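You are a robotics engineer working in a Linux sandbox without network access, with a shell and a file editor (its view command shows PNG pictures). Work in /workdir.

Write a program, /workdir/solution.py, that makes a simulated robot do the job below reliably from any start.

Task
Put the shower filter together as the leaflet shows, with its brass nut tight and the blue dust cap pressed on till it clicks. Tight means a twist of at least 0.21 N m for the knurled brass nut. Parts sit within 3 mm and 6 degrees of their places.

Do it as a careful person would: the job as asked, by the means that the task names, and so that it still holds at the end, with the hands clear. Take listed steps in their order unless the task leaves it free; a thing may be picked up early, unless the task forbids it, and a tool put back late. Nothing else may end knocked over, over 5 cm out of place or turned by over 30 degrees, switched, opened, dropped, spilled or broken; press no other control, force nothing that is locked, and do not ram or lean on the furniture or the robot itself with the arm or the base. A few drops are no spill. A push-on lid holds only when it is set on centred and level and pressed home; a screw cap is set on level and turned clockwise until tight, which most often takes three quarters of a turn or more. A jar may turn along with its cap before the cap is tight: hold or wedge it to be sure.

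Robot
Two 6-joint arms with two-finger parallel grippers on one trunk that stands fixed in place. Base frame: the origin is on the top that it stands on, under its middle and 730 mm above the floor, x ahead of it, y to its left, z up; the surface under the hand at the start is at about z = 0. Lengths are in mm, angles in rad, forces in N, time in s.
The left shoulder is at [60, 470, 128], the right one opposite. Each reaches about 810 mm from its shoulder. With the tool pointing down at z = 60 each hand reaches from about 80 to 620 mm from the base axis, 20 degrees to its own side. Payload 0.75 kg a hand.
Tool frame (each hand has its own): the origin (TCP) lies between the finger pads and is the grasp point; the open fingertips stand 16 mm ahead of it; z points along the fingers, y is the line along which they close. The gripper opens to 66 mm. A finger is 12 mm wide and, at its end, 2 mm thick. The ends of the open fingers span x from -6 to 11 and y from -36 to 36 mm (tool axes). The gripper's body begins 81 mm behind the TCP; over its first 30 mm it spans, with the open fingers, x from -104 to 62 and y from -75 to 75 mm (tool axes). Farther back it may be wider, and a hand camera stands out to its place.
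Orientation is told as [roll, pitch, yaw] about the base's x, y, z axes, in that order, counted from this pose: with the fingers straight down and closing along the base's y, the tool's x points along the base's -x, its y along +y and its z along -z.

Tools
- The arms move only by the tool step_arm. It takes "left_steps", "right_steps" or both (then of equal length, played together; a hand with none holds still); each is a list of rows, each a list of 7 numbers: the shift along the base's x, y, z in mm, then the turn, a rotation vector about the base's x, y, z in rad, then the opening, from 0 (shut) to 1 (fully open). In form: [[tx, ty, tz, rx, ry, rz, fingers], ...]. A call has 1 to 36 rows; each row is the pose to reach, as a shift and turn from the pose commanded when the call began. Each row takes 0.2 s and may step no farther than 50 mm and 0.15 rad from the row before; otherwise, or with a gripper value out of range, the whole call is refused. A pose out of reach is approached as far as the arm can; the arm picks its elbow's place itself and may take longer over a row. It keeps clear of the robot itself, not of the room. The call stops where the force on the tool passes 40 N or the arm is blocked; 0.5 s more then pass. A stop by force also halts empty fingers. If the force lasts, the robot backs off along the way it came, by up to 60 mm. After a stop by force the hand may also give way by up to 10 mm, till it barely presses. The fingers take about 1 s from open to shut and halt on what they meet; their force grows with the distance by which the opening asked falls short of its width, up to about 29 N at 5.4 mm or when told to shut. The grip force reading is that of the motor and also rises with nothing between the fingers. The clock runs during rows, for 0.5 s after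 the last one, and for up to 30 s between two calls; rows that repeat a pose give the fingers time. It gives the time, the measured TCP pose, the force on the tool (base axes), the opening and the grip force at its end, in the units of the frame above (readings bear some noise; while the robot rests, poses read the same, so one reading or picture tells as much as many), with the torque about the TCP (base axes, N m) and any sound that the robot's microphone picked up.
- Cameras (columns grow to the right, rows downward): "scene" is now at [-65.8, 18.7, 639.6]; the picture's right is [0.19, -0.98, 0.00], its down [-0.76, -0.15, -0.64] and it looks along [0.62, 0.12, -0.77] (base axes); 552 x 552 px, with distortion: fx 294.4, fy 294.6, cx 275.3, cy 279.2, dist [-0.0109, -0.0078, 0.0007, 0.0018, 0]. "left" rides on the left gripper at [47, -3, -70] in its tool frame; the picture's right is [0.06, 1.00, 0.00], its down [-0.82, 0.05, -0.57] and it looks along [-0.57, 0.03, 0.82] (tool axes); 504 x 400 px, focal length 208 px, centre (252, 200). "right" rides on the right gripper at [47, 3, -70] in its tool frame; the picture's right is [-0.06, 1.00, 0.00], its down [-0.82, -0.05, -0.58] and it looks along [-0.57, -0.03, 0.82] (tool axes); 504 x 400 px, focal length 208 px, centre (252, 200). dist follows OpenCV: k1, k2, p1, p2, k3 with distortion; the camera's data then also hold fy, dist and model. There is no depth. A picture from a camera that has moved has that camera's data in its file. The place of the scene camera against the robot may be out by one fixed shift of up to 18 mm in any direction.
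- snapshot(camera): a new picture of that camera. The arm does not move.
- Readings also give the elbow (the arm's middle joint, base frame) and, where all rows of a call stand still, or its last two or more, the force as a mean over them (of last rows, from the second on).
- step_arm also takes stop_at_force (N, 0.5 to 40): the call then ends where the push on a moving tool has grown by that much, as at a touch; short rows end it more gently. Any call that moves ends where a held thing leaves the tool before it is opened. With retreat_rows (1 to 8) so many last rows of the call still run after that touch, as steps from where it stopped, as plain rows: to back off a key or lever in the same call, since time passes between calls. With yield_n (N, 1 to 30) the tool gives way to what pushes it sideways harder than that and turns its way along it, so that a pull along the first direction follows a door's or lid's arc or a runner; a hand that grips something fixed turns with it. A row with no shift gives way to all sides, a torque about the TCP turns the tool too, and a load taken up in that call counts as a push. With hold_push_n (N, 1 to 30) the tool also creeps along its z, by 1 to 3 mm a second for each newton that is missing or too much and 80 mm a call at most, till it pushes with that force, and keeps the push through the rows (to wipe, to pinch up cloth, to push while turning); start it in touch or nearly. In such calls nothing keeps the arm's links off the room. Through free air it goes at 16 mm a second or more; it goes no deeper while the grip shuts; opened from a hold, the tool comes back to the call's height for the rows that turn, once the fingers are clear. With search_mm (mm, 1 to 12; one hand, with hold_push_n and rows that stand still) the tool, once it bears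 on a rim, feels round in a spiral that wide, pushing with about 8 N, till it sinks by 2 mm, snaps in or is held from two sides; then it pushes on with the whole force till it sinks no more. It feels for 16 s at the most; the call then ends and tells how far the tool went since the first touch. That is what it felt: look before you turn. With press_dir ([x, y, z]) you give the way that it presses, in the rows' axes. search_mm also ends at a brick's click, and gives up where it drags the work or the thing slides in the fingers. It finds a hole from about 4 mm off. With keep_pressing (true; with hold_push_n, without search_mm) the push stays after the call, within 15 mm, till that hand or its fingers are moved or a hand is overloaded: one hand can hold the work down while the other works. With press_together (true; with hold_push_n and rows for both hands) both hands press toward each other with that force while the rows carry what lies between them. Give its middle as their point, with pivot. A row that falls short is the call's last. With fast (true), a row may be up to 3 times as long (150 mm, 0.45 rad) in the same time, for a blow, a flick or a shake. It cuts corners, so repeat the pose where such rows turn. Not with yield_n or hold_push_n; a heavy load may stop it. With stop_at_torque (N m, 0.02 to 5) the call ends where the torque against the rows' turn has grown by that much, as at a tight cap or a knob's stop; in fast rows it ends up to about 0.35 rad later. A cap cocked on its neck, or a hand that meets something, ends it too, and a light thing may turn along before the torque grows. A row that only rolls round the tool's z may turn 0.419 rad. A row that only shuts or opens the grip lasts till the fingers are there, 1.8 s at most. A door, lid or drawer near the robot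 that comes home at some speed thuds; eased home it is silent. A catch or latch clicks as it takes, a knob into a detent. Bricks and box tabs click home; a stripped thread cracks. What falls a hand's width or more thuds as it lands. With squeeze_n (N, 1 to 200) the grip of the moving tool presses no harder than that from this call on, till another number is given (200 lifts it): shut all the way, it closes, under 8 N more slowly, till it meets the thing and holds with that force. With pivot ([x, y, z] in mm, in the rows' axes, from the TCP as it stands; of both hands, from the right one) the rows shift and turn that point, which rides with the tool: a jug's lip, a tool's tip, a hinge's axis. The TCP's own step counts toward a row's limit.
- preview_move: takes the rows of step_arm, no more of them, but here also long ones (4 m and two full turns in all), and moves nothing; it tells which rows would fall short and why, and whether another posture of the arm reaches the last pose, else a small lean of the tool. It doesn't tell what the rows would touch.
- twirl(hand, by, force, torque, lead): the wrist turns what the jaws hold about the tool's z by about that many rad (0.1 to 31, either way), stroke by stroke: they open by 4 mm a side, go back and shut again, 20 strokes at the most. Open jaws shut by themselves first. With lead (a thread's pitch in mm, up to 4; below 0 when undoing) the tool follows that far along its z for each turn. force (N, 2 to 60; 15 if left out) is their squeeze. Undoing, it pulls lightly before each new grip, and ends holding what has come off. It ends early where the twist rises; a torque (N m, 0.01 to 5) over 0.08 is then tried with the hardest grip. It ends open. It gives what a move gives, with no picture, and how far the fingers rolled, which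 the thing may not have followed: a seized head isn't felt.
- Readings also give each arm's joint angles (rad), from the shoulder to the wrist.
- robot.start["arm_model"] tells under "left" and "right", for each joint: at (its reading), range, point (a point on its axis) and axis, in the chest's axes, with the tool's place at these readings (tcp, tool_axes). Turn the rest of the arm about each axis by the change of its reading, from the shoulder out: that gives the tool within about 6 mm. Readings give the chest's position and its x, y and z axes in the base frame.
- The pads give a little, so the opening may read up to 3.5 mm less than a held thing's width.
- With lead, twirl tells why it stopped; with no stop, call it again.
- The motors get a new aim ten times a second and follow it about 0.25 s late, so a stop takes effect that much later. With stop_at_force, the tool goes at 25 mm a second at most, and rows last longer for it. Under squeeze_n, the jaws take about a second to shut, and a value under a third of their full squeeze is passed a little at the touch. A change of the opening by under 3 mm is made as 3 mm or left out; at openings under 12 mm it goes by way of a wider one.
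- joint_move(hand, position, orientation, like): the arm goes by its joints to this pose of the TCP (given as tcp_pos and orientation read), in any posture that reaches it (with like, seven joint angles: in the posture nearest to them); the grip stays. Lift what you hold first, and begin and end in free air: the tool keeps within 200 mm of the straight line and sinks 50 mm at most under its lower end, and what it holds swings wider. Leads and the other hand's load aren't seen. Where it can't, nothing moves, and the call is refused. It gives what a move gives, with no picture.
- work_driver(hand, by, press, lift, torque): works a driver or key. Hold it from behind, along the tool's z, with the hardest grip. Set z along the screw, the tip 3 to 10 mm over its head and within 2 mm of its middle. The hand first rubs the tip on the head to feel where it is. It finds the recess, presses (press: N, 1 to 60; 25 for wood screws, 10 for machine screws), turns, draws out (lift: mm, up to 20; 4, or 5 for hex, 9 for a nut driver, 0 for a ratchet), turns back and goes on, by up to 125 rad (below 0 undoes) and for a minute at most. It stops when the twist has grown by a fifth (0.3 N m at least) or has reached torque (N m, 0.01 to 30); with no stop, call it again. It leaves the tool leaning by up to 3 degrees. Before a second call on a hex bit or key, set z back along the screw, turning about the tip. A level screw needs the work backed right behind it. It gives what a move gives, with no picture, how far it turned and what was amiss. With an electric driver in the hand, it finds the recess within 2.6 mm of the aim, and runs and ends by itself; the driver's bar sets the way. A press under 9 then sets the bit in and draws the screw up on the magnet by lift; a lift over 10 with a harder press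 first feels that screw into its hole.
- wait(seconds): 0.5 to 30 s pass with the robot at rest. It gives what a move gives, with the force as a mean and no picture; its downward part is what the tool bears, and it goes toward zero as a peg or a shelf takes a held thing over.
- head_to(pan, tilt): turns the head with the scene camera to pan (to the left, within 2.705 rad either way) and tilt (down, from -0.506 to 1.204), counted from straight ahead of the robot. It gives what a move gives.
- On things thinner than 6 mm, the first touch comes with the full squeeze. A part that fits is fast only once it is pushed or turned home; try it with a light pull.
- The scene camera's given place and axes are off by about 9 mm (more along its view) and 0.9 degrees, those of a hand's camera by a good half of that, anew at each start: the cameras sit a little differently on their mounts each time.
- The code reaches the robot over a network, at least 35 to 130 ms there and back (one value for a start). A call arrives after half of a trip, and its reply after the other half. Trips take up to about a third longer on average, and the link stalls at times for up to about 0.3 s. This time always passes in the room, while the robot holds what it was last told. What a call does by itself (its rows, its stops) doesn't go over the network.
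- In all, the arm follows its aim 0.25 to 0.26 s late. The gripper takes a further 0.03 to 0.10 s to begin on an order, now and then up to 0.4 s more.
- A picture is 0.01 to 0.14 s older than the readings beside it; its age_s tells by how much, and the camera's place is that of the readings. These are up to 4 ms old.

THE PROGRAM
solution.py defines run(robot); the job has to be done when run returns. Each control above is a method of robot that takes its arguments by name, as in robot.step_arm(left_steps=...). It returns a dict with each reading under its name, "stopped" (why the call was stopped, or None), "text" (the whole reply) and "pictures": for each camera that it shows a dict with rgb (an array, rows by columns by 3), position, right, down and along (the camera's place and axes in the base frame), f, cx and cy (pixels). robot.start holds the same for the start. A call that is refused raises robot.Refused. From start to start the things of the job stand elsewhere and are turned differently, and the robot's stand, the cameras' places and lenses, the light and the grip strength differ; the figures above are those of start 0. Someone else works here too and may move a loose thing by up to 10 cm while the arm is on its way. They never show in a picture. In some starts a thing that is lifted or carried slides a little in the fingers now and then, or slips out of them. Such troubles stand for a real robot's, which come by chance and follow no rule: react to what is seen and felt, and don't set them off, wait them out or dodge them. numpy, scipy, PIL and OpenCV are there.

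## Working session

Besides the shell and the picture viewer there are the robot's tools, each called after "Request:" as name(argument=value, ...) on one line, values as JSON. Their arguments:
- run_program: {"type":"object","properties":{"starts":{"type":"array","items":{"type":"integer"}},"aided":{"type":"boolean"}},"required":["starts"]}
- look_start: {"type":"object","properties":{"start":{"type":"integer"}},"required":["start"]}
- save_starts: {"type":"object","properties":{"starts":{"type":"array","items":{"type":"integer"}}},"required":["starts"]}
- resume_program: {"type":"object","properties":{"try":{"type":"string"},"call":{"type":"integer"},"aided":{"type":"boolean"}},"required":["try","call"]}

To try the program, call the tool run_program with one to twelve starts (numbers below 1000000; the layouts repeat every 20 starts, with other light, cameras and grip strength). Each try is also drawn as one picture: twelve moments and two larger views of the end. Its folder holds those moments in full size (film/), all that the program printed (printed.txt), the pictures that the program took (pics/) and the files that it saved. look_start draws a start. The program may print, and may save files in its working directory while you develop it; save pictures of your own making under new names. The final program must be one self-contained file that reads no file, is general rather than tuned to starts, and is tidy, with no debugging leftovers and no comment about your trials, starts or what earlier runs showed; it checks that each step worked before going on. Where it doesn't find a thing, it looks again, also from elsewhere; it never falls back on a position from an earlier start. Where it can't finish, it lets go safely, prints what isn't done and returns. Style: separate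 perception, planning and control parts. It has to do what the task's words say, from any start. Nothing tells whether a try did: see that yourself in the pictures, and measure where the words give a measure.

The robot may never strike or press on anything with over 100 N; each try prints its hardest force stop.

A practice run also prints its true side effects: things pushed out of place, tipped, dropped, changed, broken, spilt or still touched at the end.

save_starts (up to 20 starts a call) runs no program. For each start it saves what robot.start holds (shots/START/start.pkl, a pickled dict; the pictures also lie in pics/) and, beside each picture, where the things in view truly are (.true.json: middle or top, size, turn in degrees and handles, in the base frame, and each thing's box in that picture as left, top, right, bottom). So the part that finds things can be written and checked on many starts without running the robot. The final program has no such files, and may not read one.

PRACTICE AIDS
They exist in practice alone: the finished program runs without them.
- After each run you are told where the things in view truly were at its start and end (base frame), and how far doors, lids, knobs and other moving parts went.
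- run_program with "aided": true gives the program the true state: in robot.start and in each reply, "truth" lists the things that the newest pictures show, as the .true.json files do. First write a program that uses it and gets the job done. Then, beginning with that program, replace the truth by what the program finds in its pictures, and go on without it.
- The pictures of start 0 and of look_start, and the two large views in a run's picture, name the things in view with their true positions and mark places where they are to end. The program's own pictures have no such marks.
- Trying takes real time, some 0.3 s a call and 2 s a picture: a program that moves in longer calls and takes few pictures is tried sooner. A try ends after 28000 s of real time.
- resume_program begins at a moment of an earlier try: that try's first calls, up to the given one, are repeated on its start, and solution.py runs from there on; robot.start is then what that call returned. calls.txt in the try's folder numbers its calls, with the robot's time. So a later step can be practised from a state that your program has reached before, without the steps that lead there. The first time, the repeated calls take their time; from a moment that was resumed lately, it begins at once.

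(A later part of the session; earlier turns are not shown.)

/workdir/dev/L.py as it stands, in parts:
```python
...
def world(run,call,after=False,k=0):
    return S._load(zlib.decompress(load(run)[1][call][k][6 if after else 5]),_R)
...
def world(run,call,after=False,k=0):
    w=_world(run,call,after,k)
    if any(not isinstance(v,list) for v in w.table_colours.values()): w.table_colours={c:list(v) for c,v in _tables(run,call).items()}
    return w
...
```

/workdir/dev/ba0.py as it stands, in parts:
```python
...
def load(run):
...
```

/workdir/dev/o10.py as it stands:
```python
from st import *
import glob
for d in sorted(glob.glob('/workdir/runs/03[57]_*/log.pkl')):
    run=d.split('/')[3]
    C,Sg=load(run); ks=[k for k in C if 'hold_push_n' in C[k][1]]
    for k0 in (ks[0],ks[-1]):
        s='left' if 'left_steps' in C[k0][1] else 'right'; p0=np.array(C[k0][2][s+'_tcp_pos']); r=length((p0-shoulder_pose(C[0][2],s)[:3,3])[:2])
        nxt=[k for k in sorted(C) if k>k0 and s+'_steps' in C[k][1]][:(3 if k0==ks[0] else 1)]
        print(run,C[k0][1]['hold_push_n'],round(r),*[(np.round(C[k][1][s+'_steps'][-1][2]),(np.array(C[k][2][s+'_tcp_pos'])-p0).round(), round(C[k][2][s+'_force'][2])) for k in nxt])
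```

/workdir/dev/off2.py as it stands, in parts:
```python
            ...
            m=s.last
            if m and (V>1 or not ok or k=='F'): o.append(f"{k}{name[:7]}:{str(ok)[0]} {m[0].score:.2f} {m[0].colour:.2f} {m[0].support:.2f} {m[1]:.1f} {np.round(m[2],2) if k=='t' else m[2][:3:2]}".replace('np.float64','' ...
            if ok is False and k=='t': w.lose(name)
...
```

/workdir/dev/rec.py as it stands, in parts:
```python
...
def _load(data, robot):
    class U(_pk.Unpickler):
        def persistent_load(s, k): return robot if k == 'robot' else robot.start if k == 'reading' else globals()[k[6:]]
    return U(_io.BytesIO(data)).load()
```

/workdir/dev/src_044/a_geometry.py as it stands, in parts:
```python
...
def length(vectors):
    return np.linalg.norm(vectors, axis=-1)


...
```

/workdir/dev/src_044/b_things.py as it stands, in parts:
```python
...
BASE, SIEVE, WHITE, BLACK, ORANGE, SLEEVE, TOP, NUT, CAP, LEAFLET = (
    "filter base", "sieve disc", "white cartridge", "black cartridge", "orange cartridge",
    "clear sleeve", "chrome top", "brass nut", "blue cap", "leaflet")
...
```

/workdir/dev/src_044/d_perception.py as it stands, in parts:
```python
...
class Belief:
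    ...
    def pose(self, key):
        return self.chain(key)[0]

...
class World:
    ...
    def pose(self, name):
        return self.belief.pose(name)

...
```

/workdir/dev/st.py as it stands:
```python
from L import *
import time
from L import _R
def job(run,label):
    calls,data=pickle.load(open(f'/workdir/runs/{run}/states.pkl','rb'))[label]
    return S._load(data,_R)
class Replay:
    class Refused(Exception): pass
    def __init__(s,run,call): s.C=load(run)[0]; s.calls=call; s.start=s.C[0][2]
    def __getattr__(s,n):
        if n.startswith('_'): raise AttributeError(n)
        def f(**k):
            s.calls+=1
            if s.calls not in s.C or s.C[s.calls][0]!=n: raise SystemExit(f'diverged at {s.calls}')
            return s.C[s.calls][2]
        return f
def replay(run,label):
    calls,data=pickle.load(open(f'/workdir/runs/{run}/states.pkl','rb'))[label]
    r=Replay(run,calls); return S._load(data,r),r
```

Request:
run_program(starts=[2022,3001,3003,3004,3006,3007,3009,3010,3012,3014,3015,3017])

```text
start 2022: the program ran to its end; ended at 1129 s after 501 calls; force stops 0; side effects: none; picture: runs/044_start2022/film.png
truly, at the start (base frame, mm): filter base middle [376.0, 46.0, 83.0], turned 99.0 degrees; sieve disc middle [384.0, 391.0, 13.0], turned -148.0 degrees; white felt cartridge middle [269.0, 247.0, 20.0], turned -36.0 degrees; black carbon cartridge middle [257.0, 342.0, 20.0], turned -155.0 degrees; orange mineral cartridge middle [407.0, 234.0, 20.0], turned 37.0 degrees; clear filter sleeve middle [391.0, -401.0, 27.0], turned -174.0 degrees; chrome filter top middle [249.0, -191.0, 18.0], turned 9.0 degrees; knurled brass nut middle [363.0, -107.0, 6.0], turned 163.0 degrees; blue dust cap middle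 [194.0, -271.0, 8.0], turned -7.0 degrees; housing board middle [334.0, -250.0, 4.0], turned -87.0 degrees; cartridge board middle [332.0, 323.0, 4.0], turned -87.0 degrees; shower filter leaflet middle [616.0, 24.0, 133.0], turned -91.0 degrees
truly, at the end (base frame, mm): filter base middle [376.0, 46.0, 83.0], turned 99.0 degrees; sieve disc middle [377.0, 43.0, 44.0], turned 179.0 degrees; white felt cartridge middle [377.0, 43.0, 61.0], turned -46.0 degrees; black carbon cartridge middle [377.0, 43.0, 85.0], turned -176.0 degrees; orange mineral cartridge middle [377.0, 43.0, 109.0], turned 22.0 degrees; clear filter sleeve middle [377.0, 43.0, 81.0], turned 172.0 degrees; chrome filter top middle [376.0, 44.0, 132.0], turned 30.0 degrees; knurled brass nut middle [377.0, 43.0, 148.0], turned 48.0 degrees; blue dust cap middle [377.0, 43.0, 165.0], turned -123.0 degrees; cartridge board middle [332.0, 323.0, 4.0], turned -87.0 degrees; housing board middle [334.0, -250.0, 4.0], turned -87.0 degrees
The nut is tight: it bore a twist of 0.37 N m.
The cap has clicked home.
cpu 201

start 3001: the program ran to its end; ended at 1393 s after 689 calls; force stops 0; side effects: none; picture: runs/044_start3001/film.png
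truly, at the start (base frame, mm): filter base middle [335.0, 15.0, 83.0], turned -131.0 degrees; sieve disc middle [343.0, 329.0, 13.0], turned -118.0 degrees; white felt cartridge middle [271.0, 177.0, 12.0], turned 13.0 degrees; black carbon cartridge middle [253.0, 369.0, 20.0], turned 173.0 degrees; orange mineral cartridge middle [398.0, 213.0, 20.0], turned 94.0 degrees; clear filter sleeve middle [333.0, -162.0, 55.0], turned 140.0 degrees; chrome filter top middle [430.0, -118.0, 14.0], turned 159.0 degrees; knurled brass nut middle [454.0, -213.0, 6.0], turned 124.0 degrees; blue dust cap middle [217.0, -249.0, 8.0], turned -94.0 degrees; cartridge board middle [323.0, 298.0, 4.0], turned -96.0 degrees; housing board middle [335.0, -230.0, 4.0], turned -90.0 degrees; shower filter leaflet middle [592.0, 73.0, 133.0], turned -90.0 degrees
truly, at the end (base frame, mm): filter base middle [336.0, 17.0, 83.0], turned -132.0 degrees; sieve disc middle [338.0, 19.0, 44.0], turned -140.0 degrees; white felt cartridge middle [338.0, 19.0, 61.0], turned 20.0 degrees; black carbon cartridge middle [338.0, 18.0, 85.0], turned -172.0 degrees; orange mineral cartridge middle [338.0, 18.0, 109.0], turned 75.0 degrees; clear filter sleeve middle [337.0, 18.0, 81.0], turned 143.0 degrees; chrome filter top middle [338.0, 18.0, 132.0], turned 120.0 degrees; knurled brass nut middle [338.0, 19.0, 148.0], turned -176.0 degrees; blue dust cap middle [338.0, 19.0, 165.0], turned -78.0 degrees; cartridge board middle [323.0, 298.0, 4.0], turned -96.0 degrees; housing board middle [335.0, -230.0, 4.0], turned -90.0 degrees
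The nut is tight: it bore a twist of 0.38 N m.
The cap has clicked home.
548:left arm was stopped (stopped in row 3 (left hand): the torq cpu 237

start 3003: the program ran to its end; ended at 1383 s after 651 calls; force stops 0; side effects: none; picture: runs/044_start3003/film.png
truly, at the start (base frame, mm): filter base middle [145.0, 7.0, 83.0], turned 121.0 degrees; sieve disc middle [216.0, 204.0, 13.0], turned 106.0 degrees; white felt cartridge middle [141.0, 208.0, 20.0], turned -32.0 degrees; black carbon cartridge middle [151.0, 330.0, 20.0], turned 68.0 degrees; orange mineral cartridge middle [338.0, 260.0, 18.0], turned -97.0 degrees; clear filter sleeve middle [343.0, -380.0, 51.0], turned 19.0 degrees; chrome filter top middle [310.0, -165.0, 14.0], turned 32.0 degrees; knurled brass nut middle [112.0, -181.0, 6.0], turned 19.0 degrees; blue dust cap middle [183.0, -410.0, 8.0], turned 24.0 degrees; shower filter leaflet middle [491.0, -9.0, 133.0], turned -97.0 degrees; cartridge board middle [235.0, 240.0, 4.0], turned -90.0 degrees; housing board middle [235.0, -280.0, 4.0], turned -90.0 degrees
truly, at the end (base frame, mm): filter base middle [149.0, 5.0, 83.0], turned 116.0 degrees; sieve disc middle [150.0, 3.0, 44.0], turned 90.0 degrees; white felt cartridge middle [150.0, 2.0, 61.0], turned -41.0 degrees; black carbon cartridge middle [150.0, 2.0, 85.0], turned 53.0 degrees; orange mineral cartridge middle [150.0, 2.0, 109.0], turned -177.0 degrees; clear filter sleeve middle [150.0, 3.0, 81.0], turned 126.0 degrees; chrome filter top middle [150.0, 3.0, 132.0], turned 14.0 degrees; knurled brass nut middle [150.0, 2.0, 148.0], turned -11.0 degrees; blue dust cap middle [150.0, 2.0, 165.0], turned -8.0 degrees; housing board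 middle [235.0, -280.0, 4.0], turned -90.0 degrees; cartridge board middle [235.0, 240.0, 4.0], turned -90.0 degrees
The nut is tight: it bore a twist of 0.44 N m.
The cap has clicked home.
152:black cartridge slipped out of the left hand cpu 233

start 3004: the program ran to its end; ended at 1206 s after 552 calls; force stops 0; side effects: none; picture: runs/044_start3004/film.png
truly, at the start (base frame, mm): filter base middle [332.0, 15.0, 83.0], turned 123.0 degrees; sieve disc middle [362.0, 409.0, 11.0], turned 136.0 degrees; white felt cartridge middle [450.0, 294.0, 12.0], turned -35.0 degrees; black carbon cartridge middle [264.0, 406.0, 20.0], turned 6.0 degrees; orange mineral cartridge middle [333.0, 165.0, 12.0], turned -5.0 degrees; clear filter sleeve middle [382.0, -359.0, 51.0], turned -156.0 degrees; chrome filter top middle [391.0, -136.0, 18.0], turned 23.0 degrees; knurled brass nut middle [406.0, -276.0, 14.0], turned -153.0 degrees; blue dust cap middle [315.0, -324.0, 16.0], turned 172.0 degrees; housing board middle [334.0, -237.0, 4.0], turned -83.0 degrees; cartridge board middle [326.0, 307.0, 4.0], turned -95.0 degrees; shower filter leaflet middle [588.0, -20.0, 133.0], turned -92.0 degrees
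truly, at the end (base frame, mm): filter base middle [347.0, -47.0, 83.0], turned 127.0 degrees; sieve disc middle [349.0, -49.0, 44.0], turned -20.0 degrees; white felt cartridge middle [350.0, -49.0, 61.0], turned -121.0 degrees; black carbon cartridge middle [349.0, -49.0, 85.0], turned 34.0 degrees; orange mineral cartridge middle [349.0, -50.0, 109.0], turned -58.0 degrees; clear filter sleeve middle [349.0, -49.0, 81.0], turned 91.0 degrees; chrome filter top middle [349.0, -49.0, 132.0], turned -5.0 degrees; knurled brass nut middle [349.0, -49.0, 148.0], turned -139.0 degrees; blue dust cap middle [349.0, -49.0, 165.0], turned -170.0 degrees; cartridge board middle [326.0, 308.0, 4.0], turned -95.0 degrees; housing board middle [334.0, -237.0, 4.0], turned -83.0 degrees
The nut is tight: it bore a twist of 0.43 N m.
The cap has clicked home.
35:base doesn't show where it should be 239:clear sleeve slipped out of the right hand cpu 226

start 3006: the program ran to its end; ended at 1133 s after 512 calls; force stops 0; side effects: none; picture: runs/044_start3006/film.png
truly, at the start (base frame, mm): filter base middle [262.0, 55.0, 83.0], turned 61.0 degrees; sieve disc middle [283.0, 348.0, 13.0], turned -97.0 degrees; white felt cartridge middle [137.0, 230.0, 20.0], turned -7.0 degrees; black carbon cartridge middle [258.0, 411.0, 18.0], turned -140.0 degrees; orange mineral cartridge middle [331.0, 202.0, 17.0], turned 89.0 degrees; clear filter sleeve middle [347.0, -310.0, 55.0], turned 9.0 degrees; chrome filter top middle [280.0, -169.0, 18.0], turned 167.0 degrees; knurled brass nut middle [204.0, -197.0, 14.0], turned 63.0 degrees; blue dust cap middle [111.0, -250.0, 8.0], turned -6.0 degrees; shower filter leaflet middle [503.0, 42.0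, 133.0], turned -90.0 degrees; cartridge board middle [233.0, 308.0, 4.0], turned -97.0 degrees; housing board middle [264.0, -260.0, 4.0], turned -88.0 degrees
truly, at the end (base frame, mm): filter base middle [263.0, 55.0, 83.0], turned 58.0 degrees; sieve disc middle [262.0, 52.0, 44.0], turned -163.0 degrees; white felt cartridge middle [262.0, 52.0, 61.0], turned -6.0 degrees; black carbon cartridge middle [262.0, 52.0, 85.0], turned 75.0 degrees; orange mineral cartridge middle [262.0, 52.0, 109.0], turned 119.0 degrees; clear filter sleeve middle [262.0, 53.0, 81.0], turned 42.0 degrees; chrome filter top middle [262.0, 52.0, 132.0], turned 171.0 degrees; knurled brass nut middle [262.0, 53.0, 148.0], turned 43.0 degrees; blue dust cap middle [262.0, 53.0, 165.0], turned 103.0 degrees; cartridge board middle [233.0, 308.0, 4.0], turned -97.0 degrees; housing board middle [264.0, -260.0, 4.0], turned -88.0 degrees
The nut is tight: it bore a twist of 0.54 N m.
The cap has clicked home.
166:orange cartridge slipped out of the left hand cpu 211

start 3007: the program ran to its end; ended at 1111 s after 518 calls; force stops 0; side effects: none; picture: runs/044_start3007/film.png
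truly, at the start (base frame, mm): filter base middle [298.0, -60.0, 83.0], turned -12.0 degrees; sieve disc middle [297.0, 305.0, 5.0], turned -175.0 degrees; white felt cartridge middle [330.0, 64.0, 18.0], turned -134.0 degrees; black carbon cartridge middle [328.0, 210.0, 20.0], turned -124.0 degrees; orange mineral cartridge middle [430.0, 203.0, 19.0], turned -132.0 degrees; clear filter sleeve middle [381.0, -430.0, 55.0], turned 92.0 degrees; chrome filter top middle [406.0, -247.0, 18.0], turned 23.0 degrees; knurled brass nut middle [311.0, -291.0, 14.0], turned -60.0 degrees; blue dust cap middle [199.0, -413.0, 8.0], turned -17.0 degrees; housing board middle [364.0, -330.0, 4.0], turned -102.0 degrees; cartridge board middle [334.0, 167.0, 4.0], turned -82.0 degrees; shower filter leaflet middle [596.0, -83.0, 133.0], turned -92.0 degrees
truly, at the end (base frame, mm): filter base middle [292.0, -62.0, 83.0], turned -25.0 degrees; sieve disc middle [290.0, -60.0, 44.0], turned 84.0 degrees; white felt cartridge middle [290.0, -60.0, 61.0], turned 177.0 degrees; black carbon cartridge middle [290.0, -60.0, 85.0], turned -132.0 degrees; orange mineral cartridge middle [290.0, -60.0, 109.0], turned 133.0 degrees; clear filter sleeve middle [289.0, -60.0, 81.0], turned 135.0 degrees; chrome filter top middle [289.0, -60.0, 132.0], turned 39.0 degrees; knurled brass nut middle [289.0, -60.0, 148.0], turned 1.0 degrees; blue dust cap middle [289.0, -60.0, 165.0], turned 129.0 degrees; housing board middle [364.0, -330.0, 4.0], turned -102.0 degrees; cartridge board middle [334.0, 167.0, 4.0], turned -82.0 degrees
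The nut is tight: it bore a twist of 0.47 N m.
The cap has clicked home.
357:right arm was stopped (stopped in row 5 (right hand): the to cpu 209

start 3009: the program ran to its end; ended at 1183 s after 553 calls; force stops 0; side effects: none; picture: runs/044_start3009/film.png
truly, at the start (base frame, mm): filter base middle [237.0, -12.0, 83.0], turned 105.0 degrees; sieve disc middle [251.0, 391.0, 13.0], turned -12.0 degrees; white felt cartridge middle [314.0, 204.0, 17.0], turned 172.0 degrees; black carbon cartridge middle [169.0, 294.0, 20.0], turned 168.0 degrees; orange mineral cartridge middle [330.0, 305.0, 20.0], turned 96.0 degrees; clear filter sleeve middle [357.0, -332.0, 51.0], turned -2.0 degrees; chrome filter top middle [160.0, -208.0, 18.0], turned 62.0 degrees; knurled brass nut middle [269.0, -105.0, 6.0], turned -80.0 degrees; blue dust cap middle [214.0, -311.0, 16.0], turned 40.0 degrees; shower filter leaflet middle [513.0, 51.0, 133.0], turned -89.0 degrees; housing board middle [229.0, -239.0, 4.0], turned -88.0 degrees; cartridge board middle [255.0, 295.0, 4.0], turned -70.0 degrees
truly, at the end (base frame, mm): filter base middle [241.0, -13.0, 83.0], turned 101.0 degrees; sieve disc middle [242.0, -16.0, 44.0], turned -68.0 degrees; white felt cartridge middle [242.0, -16.0, 61.0], turned 163.0 degrees; black carbon cartridge middle [242.0, -16.0, 85.0], turned 151.0 degrees; orange mineral cartridge middle [242.0, -16.0, 109.0], turned 44.0 degrees; clear filter sleeve middle [241.0, -16.0, 81.0], turned 72.0 degrees; chrome filter top middle [242.0, -16.0, 132.0], turned 99.0 degrees; knurled brass nut middle [242.0, -16.0, 148.0], turned -124.0 degrees; blue dust cap middle [242.0, -16.0, 165.0], turned 59.0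 degrees; cartridge board middle [255.0, 295.0, 4.0], turned -70.0 degrees; housing board middle [229.0, -239.0, 4.0], turned -88.0 degrees
The nut is tight: it bore a twist of 0.52 N m.
The cap has clicked home.
374:left arm was stopped (stopped in row 20 (left hand): the tor 487:left arm was stopped (stopped in row 34 (left hand): the tor cpu 207

start 3010: the program ran to its end; ended at 1092 s after 498 calls; force stops 0; side effects: none; picture: runs/044_start3010/film.png
truly, at the start (base frame, mm): filter base middle [243.0, 132.0, 83.0], turned 4.0 degrees; sieve disc middle [263.0, 319.0, 13.0], turned -147.0 degrees; white felt cartridge middle [328.0, 226.0, 16.0], turned 151.0 degrees; black carbon cartridge middle [224.0, 458.0, 12.0], turned -29.0 degrees; orange mineral cartridge middle [409.0, 284.0, 12.0], turned 83.0 degrees; clear filter sleeve middle [231.0, -113.0, 55.0], turned 83.0 degrees; chrome filter top middle [410.0, -188.0, 15.0], turned 106.0 degrees; knurled brass nut middle [345.0, -147.0, 14.0], turned -30.0 degrees; blue dust cap middle [175.0, -198.0, 8.0], turned -12.0 degrees; housing board middle [303.0, -183.0, 4.0], turned -88.0 degrees; shower filter leaflet middle [557.0, 131.0, 133.0], turned -90.0 degrees; cartridge board middle [285.0, 340.0, 4.0], turned -90.0 degrees
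truly, at the end (base frame, mm): filter base middle [268.0, 72.0, 83.0], turned 7.0 degrees; sieve disc middle [266.0, 71.0, 44.0], turned 168.0 degrees; white felt cartridge middle [265.0, 71.0, 61.0], turned 173.0 degrees; black carbon cartridge middle [265.0, 72.0, 85.0], turned -146.0 degrees; orange mineral cartridge middle [265.0, 71.0, 109.0], turned 56.0 degrees; clear filter sleeve middle [265.0, 72.0, 81.0], turned 86.0 degrees; chrome filter top middle [265.0, 72.0, 132.0], turned -156.0 degrees; knurled brass nut middle [265.0, 72.0, 148.0], turned -121.0 degrees; blue dust cap middle [265.0, 72.0, 165.0], turned -35.0 degrees; cartridge board middle [285.0, 340.0, 4.0], turned -90.0 degrees; housing board middle [302.0, -185.0, 4.0], turned -89.0 degrees
The nut is tight: it bore a twist of 0.38 N m.
The cap has clicked home.
cpu 192

start 3012: the program ran to its end; ended at 1085 s after 501 calls; force stops 0; side effects: none; picture: runs/044_start3012/film.png
truly, at the start (base frame, mm): filter base middle [330.0, 117.0, 83.0], turned 78.0 degrees; sieve disc middle [343.0, 445.0, 13.0], turned 118.0 degrees; white felt cartridge middle [191.0, 397.0, 18.0], turned 33.0 degrees; black carbon cartridge middle [314.0, 365.0, 20.0], turned -103.0 degrees; orange mineral cartridge middle [347.0, 263.0, 19.0], turned 93.0 degrees; clear filter sleeve middle [222.0, -74.0, 51.0], turned 126.0 degrees; chrome filter top middle [382.0, -112.0, 18.0], turned 49.0 degrees; knurled brass nut middle [379.0, -235.0, 14.0], turned -61.0 degrees; blue dust cap middle [259.0, -197.0, 16.0], turned -21.0 degrees; housing board middle [313.0, -178.0, 4.0], turned -79.0 degrees; cartridge board middle [292.0, 364.0, 4.0], turned -91.0 degrees; shower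 filter leaflet middle [557.0, 108.0, 133.0], turned -94.0 degrees
truly, at the end (base frame, mm): filter base middle [330.0, 118.0, 83.0], turned 79.0 degrees; sieve disc middle [330.0, 115.0, 44.0], turned 7.0 degrees; white felt cartridge middle [329.0, 115.0, 61.0], turned 66.0 degrees; black carbon cartridge middle [329.0, 115.0, 85.0], turned -108.0 degrees; orange mineral cartridge middle [328.0, 115.0, 109.0], turned 99.0 degrees; clear filter sleeve middle [329.0, 115.0, 81.0], turned 147.0 degrees; chrome filter top middle [329.0, 116.0, 132.0], turned 65.0 degrees; knurled brass nut middle [329.0, 115.0, 148.0], turned -174.0 degrees; blue dust cap middle [329.0, 115.0, 165.0], turned 105.0 degrees; cartridge board middle [292.0, 364.0, 4.0], turned -91.0 degrees; housing board middle [313.0, -178.0, 4.0], turned -79.0 degrees
The nut is tight: it bore a twist of 0.42 N m.
The cap has clicked home.
84:black cartridge lies otherwise than it seemed cpu 203

start 3014: the program ran to its end; ended at 1188 s after 550 calls; force stops 0; side effects: none; picture: runs/044_start3014/film.png
truly, at the start (base frame, mm): filter base middle [266.0, 47.0, 83.0], turned -63.0 degrees; sieve disc middle [334.0, 383.0, 13.0], turned -159.0 degrees; white felt cartridge middle [262.0, 224.0, 12.0], turned -28.0 degrees; black carbon cartridge middle [252.0, 410.0, 20.0], turned 62.0 degrees; orange mineral cartridge middle [165.0, 237.0, 12.0], turned 111.0 degrees; clear filter sleeve middle [306.0, -274.0, 55.0], turned 153.0 degrees; chrome filter top middle [340.0, -135.0, 18.0], turned -47.0 degrees; knurled brass nut middle [260.0, -135.0, 14.0], turned 162.0 degrees; blue dust cap middle [209.0, -201.0, 16.0], turned 90.0 degrees; shower filter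 leaflet middle [548.0, 13.0, 133.0], turned -96.0 degrees; housing board middle [283.0, -195.0, 4.0], turned -86.0 degrees; cartridge board middle [283.0, 389.0, 4.0], turned -109.0 degrees
truly, at the end (base frame, mm): filter base middle [273.0, 47.0, 83.0], turned -70.0 degrees; sieve disc middle [272.0, 49.0, 44.0], turned 75.0 degrees; white felt cartridge middle [272.0, 49.0, 61.0], turned -51.0 degrees; black carbon cartridge middle [272.0, 49.0, 85.0], turned 16.0 degrees; orange mineral cartridge middle [272.0, 49.0, 109.0], turned 110.0 degrees; clear filter sleeve middle [272.0, 50.0, 81.0], turned 174.0 degrees; chrome filter top middle [273.0, 50.0, 132.0], turned -40.0 degrees; knurled brass nut middle [272.0, 50.0, 148.0], turned 101.0 degrees; blue dust cap middle [272.0, 50.0, 165.0], turned 103.0 degrees; cartridge board middle [283.0, 389.0, 4.0], turned -109.0 degrees; housing board middle [283.0, -195.0, 4.0], turned -86.0 degrees
The nut is tight: it bore a twist of 0.36 N m.
The cap has clicked home.
364:left arm was stopped (stopped in row 26 (left hand): the tor cpu 205

start 3015: the program ran to its end; ended at 1247 s after 568 calls; force stops 1, the hardest at 41 N; side effects: none; picture: runs/044_start3015/film.png
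truly, at the start (base frame, mm): filter base middle [250.0, -16.0, 83.0], turned -101.0 degrees; sieve disc middle [393.0, 352.0, 13.0], turned 15.0 degrees; white felt cartridge middle [354.0, 235.0, 19.0], turned 33.0 degrees; black carbon cartridge middle [263.0, 448.0, 12.0], turned -56.0 degrees; orange mineral cartridge middle [449.0, 266.0, 19.0], turned -106.0 degrees; clear filter sleeve middle [354.0, -290.0, 55.0], turned -37.0 degrees; chrome filter top middle [270.0, -157.0, 18.0], turned 5.0 degrees; knurled brass nut middle [422.0, -61.0, 6.0], turned -40.0 degrees; blue dust cap middle [154.0, -277.0, 8.0], turned 165.0 degrees; housing board middle [338.0, -206.0, 4.0], turned -97.0 degrees; cartridge board middle [340.0, 334.0, 4.0], turned -83.0 degrees; shower filter leaflet middle [607.0, 14.0, 133.0], turned -90.0 degrees
truly, at the end (base frame, mm): filter base middle [249.0, -18.0, 83.0], turned -105.0 degrees; sieve disc middle [250.0, -15.0, 44.0], turned -94.0 degrees; white felt cartridge middle [250.0, -15.0, 61.0], turned 48.0 degrees; black carbon cartridge middle [250.0, -15.0, 85.0], turned 4.0 degrees; orange mineral cartridge middle [250.0, -14.0, 109.0], turned -84.0 degrees; clear filter sleeve middle [249.0, -16.0, 81.0], turned -8.0 degrees; chrome filter top middle [250.0, -15.0, 132.0], turned 89.0 degrees; knurled brass nut middle [250.0, -15.0, 148.0], turned -53.0 degrees; blue dust cap middle [250.0, -15.0, 165.0], turned 162.0 degrees; cartridge board middle [340.0, 334.0, 4.0], turned -83.0 degrees; housing board middle [338.0, -206.0, 4.0], turned -97.0 degrees
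The nut is tight: it bore a twist of 0.38 N m.
The cap has clicked home.
420:right arm was stopped (stopped in row 4 (right hand): the to 547:right arm was stopped (stopped in row 2 (right hand): the fo cpu 210

start 3017: the program ran to its end; ended at 1454 s after 717 calls; force stops 0; side effects: none; picture: runs/044_start3017/film.png
truly, at the start (base frame, mm): filter base middle [376.0, 54.0, 83.0], turned 149.0 degrees; sieve disc middle [282.0, 370.0, 13.0], turned -154.0 degrees; white felt cartridge middle [439.0, 243.0, 16.0], turned 19.0 degrees; black carbon cartridge middle [263.0, 266.0, 20.0], turned -60.0 degrees; orange mineral cartridge middle [344.0, 218.0, 20.0], turned 2.0 degrees; clear filter sleeve middle [453.0, -344.0, 51.0], turned -173.0 degrees; chrome filter top middle [342.0, -161.0, 18.0], turned -158.0 degrees; knurled brass nut middle [260.0, -161.0, 12.0], turned 108.0 degrees; blue dust cap middle [308.0, -257.0, 16.0], turned -67.0 degrees; housing board middle [335.0, -251.0, 4.0], turned -82.0 degrees; shower filter leaflet middle [604.0, 28.0, 133.0], turned -89.0 degrees; cartridge board middle [324.0, 292.0, 4.0], turned -90.0 degrees
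truly, at the end (base frame, mm): filter base middle [377.0, 55.0, 83.0], turned 149.0 degrees; sieve disc middle [380.0, 53.0, 44.0], turned 173.0 degrees; white felt cartridge middle [380.0, 53.0, 61.0], turned -31.0 degrees; black carbon cartridge middle [379.0, 53.0, 85.0], turned -59.0 degrees; orange mineral cartridge middle [380.0, 53.0, 109.0], turned 67.0 degrees; clear filter sleeve middle [380.0, 54.0, 81.0], turned -118.0 degrees; chrome filter top middle [380.0, 54.0, 132.0], turned 81.0 degrees; knurled brass nut middle [379.0, 53.0, 148.0], turned -151.0 degrees; blue dust cap middle [379.0, 53.0, 165.0], turned 113.0 degrees; cartridge board middle [324.0, 292.0, 4.0], turned -90.0 degrees; housing board middle [335.0, -252.0, 4.0], turned -82.0 degrees
The nut is tight: it bore a twist of 0.36 N m.
The cap has clicked home.
116:sieve disc has slid in the fingers 611:left arm was stopped (stopped in row 3 (left hand): the torq cpu 283
```

```bash
cd /workdir; diff -r src dev/src_044 && echo same; for r in runs/044*/trace.txt; do echo $(echo $r | cut -d/ -f2) $(grep -E "   press (12|17|22|26|30)" $r | tail -1 | cut -c1-60) '| slack base:' $(grep "slack filter base" $r | cut -d' ' -f1 | tr '\n' ' ') '| aligns' $(grep -c "> align" $r); done; tail -14 runs/044_start3015/trace.txt | cut -c1-140; cat > dev/o11.py <<'E'
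from st import *
for run in ('044_start3004','044_start3010','044_start3007'):
    C,Sg=load(run); last=None; out=[]
    for k in sorted(Sg):
        w=S._load(zlib.decompress(Sg[k][-1][6]),_R) if 0 else world(run,k,True,len(Sg[k])-1)
        if BASE not in w.located: continue
        p=w.pose(BASE); v=np.r_[p[:2,3],np.degrees(np.arctan2(p[1,0],p[0,0]))]
        if last is None or length(v[:2]-last[:2])>6 or abs(v[2]-last[2])>3: out.append(f'{k}:{v.round().astype(int)}'); last=v
    print(run,*out)
E
dev/py o11.py; sed -i "s/03\[57\]_\*/044_*/" dev/o10.py; dev/py o10.py | sed 's/np.float64//g; s/array//g' | cut -c1-75
```

```text
same
044_start2022 [495] press 26 [5.3, -5.8, 35.4] snap | slack base: | aligns 9
044_start3001 [683] press 17 [3.9, -5.9, 24.8] snap | slack base: | aligns 11
044_start3003 [645] press 22 [1.3, -8.5, 29.2] snap | slack base: [180] [188] | aligns 13
044_start3004 [546] press 12 [9.1, 14.0, 19.2] snap | slack base: | aligns 9
044_start3006 [506] press 12 [1.4, -2.3, 14.4] thudsnap | slack base: [185] | aligns 11
044_start3007 [512] press 12 [4.0, 7.5, 16.5] snap | slack base: [186] [189] [490] | aligns 10
044_start3009 [547] press 22 [2.9, 4.7, 29.7] snap | slack base: | aligns 10
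044_start3010 [492] press 22 [1.6, -3.4, 28.6] snap | slack base: [5] [30] | aligns 9
044_start3012 [495] press 12 [3.8, -5.5, 16.7] snap | slack base: | aligns 9
044_start3014 [544] press 22 [1.4, -2.9, 25.7] snap | slack base: | aligns 10
044_start3015 [562] press 26 [1.9, 4.1, 33.4] snap | slack base: [16] | aligns 9
044_start3017 [711] press 12 [5.4, -6.8, 19.8] snap | slack base: | aligns 18
[544]    press 22 [4.0, 7.4, 28.8] 
[545]    press 26 [3.3, 3.1, 34.3] 
[546]    press 30 [3.6, 4.3, 37.6] 
[547] TROUBLE the right arm was stopped (stopped in row 2 (right hand): the force on the tool passed its limit at 41 N (the readings are fro
[549] > press_cap
[549] > mount blue cap
[549] > seated blue cap
[552]    seated blue cap True [-0.3 -0.   0.8]
[559]    press 12 [5.3, 11.8, 19.7] 
[560]    press 17 [4.3, 8.7, 24.4] 
[561]    press 22 [3.8, 4.8, 30.1] 
[562]    press 26 [1.9, 4.1, 33.4] snap
[564] > seated blue cap
[567]    seated blue cap True [-0.  -0.  -0.4]
044_start3004 3:[346  17  32] 5:[332  12  33] 41:[348 -50  38]
044_start3010 3:[252 119  94] 5:[263  80  93] 9:[263  72  94] 30:[267  66  94] 457:[264  71  97]
044_start3007 3:[308 -77 -13] 5:[308 -69 -13] 14:[304 -61 -12] 413:[303 -66 -15] 422:[300 -68 -19] 490:[298 -65 -25]
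044_start2022 18 591 ((72.0), ([ 4., -6., 24.]), -1) ((167.0), ([  18., -49
044_start2022 26 528 ((78.0), ([ 2.,  2., 33.]), -5)
044_start3001 18 561 ((70.0), ([ 6., -5., 29.]), -3) ((167.0), ([ -77., -48
044_start3001 17 531 ((71.0), ([ 1.,  1., 44.]), 4)
044_start3003 18 465 ((62.0), ([-1., -7., 30.]), 0) ((182.0), ([ 119., -459
044_start3003 22 477 ((66.0), ([-0.,  0., 38.]), 3)
044_start3004 18 596 ((71.0), ([ 4.,  3., 28.]), -1) ((191.0), ([-75., 527.
044_start3004 12 514 ((61.0), ([ 0.,  0., 47.]), 7)
044_start3006 18 555 ((68.0), ([ 3., -3., 25.]), -2) ((195.0), ([  52., -40
044_start3006 12 464 ((49.0), ([ 0.,  0., 37.]), -4)
044_start3007 18 558 ((68.0), ([-1.,  4., 25.]), -2) ((178.0), ([ 38., 517.
044_start3007 12 466 ((54.0), ([-0., -1., 40.]), -2)
044_start3009 18 467 ((59.0), ([ 2., -6., 25.]), 0) ((199.0), ([  46., -449
044_start3009 22 490 ((67.0), ([-0., -0., 37.]), -3)
044_start3010 18 548 ((67.0), ([-1., -9., 20.]), 0) ((192.0), ([  22., -524
044_start3010 22 450 ((60.0), ([ 1.,  1., 35.]), 2)
044_start3012 18 607 ((74.0), ([ 2., -8., 21.]), -1) ((158.0), ([  92., -52
044_start3012 12 449 ((50.0), ([ 1.,  1., 38.]), -4)
044_start3014 18 529 ((65.0), ([-2., -2., 25.]), -2) ((177.0), ([  68., -49
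044_start3014 22 470 ((61.0), ([-2.,  1., 34.]), -5)
044_start3015 18 492 ((65.0), ([ 5.,  6., 26.]), -3) ((201.0), ([ 41., 474.
044_start3015 26 496 ((66.0), ([-1.,  2., 30.]), -1)
044_start3017 18 586 ((71.0), ([ 3., -8., 21.]), -1) ((185.0), ([-101., -50
044_start3017 12 527 ((65.0), ([ 2., -0., 46.]), -4)
```

```bash
cd /workdir; ls; wc -l src/*.py; diff -r src dev/src_044 && echo same; cat build.sh
```

```text
build.sh
dev
pics
runs
shots
solution.py
src
start0
    99 src/a_geometry.py
   208 src/b_things.py
   121 src/c_robot.py
   712 src/d_perception.py
   408 src/e_planning.py
   206 src/f_control.py
   434 src/g_job.py
    12 src/h_main.py
  2200 total
same
#!/bin/sh
cd /workdir; cat src/[a-h]_*.py dev/rec.py ${1:-dev/devrun.py} > solution.py; python3 -c "import solution"
```

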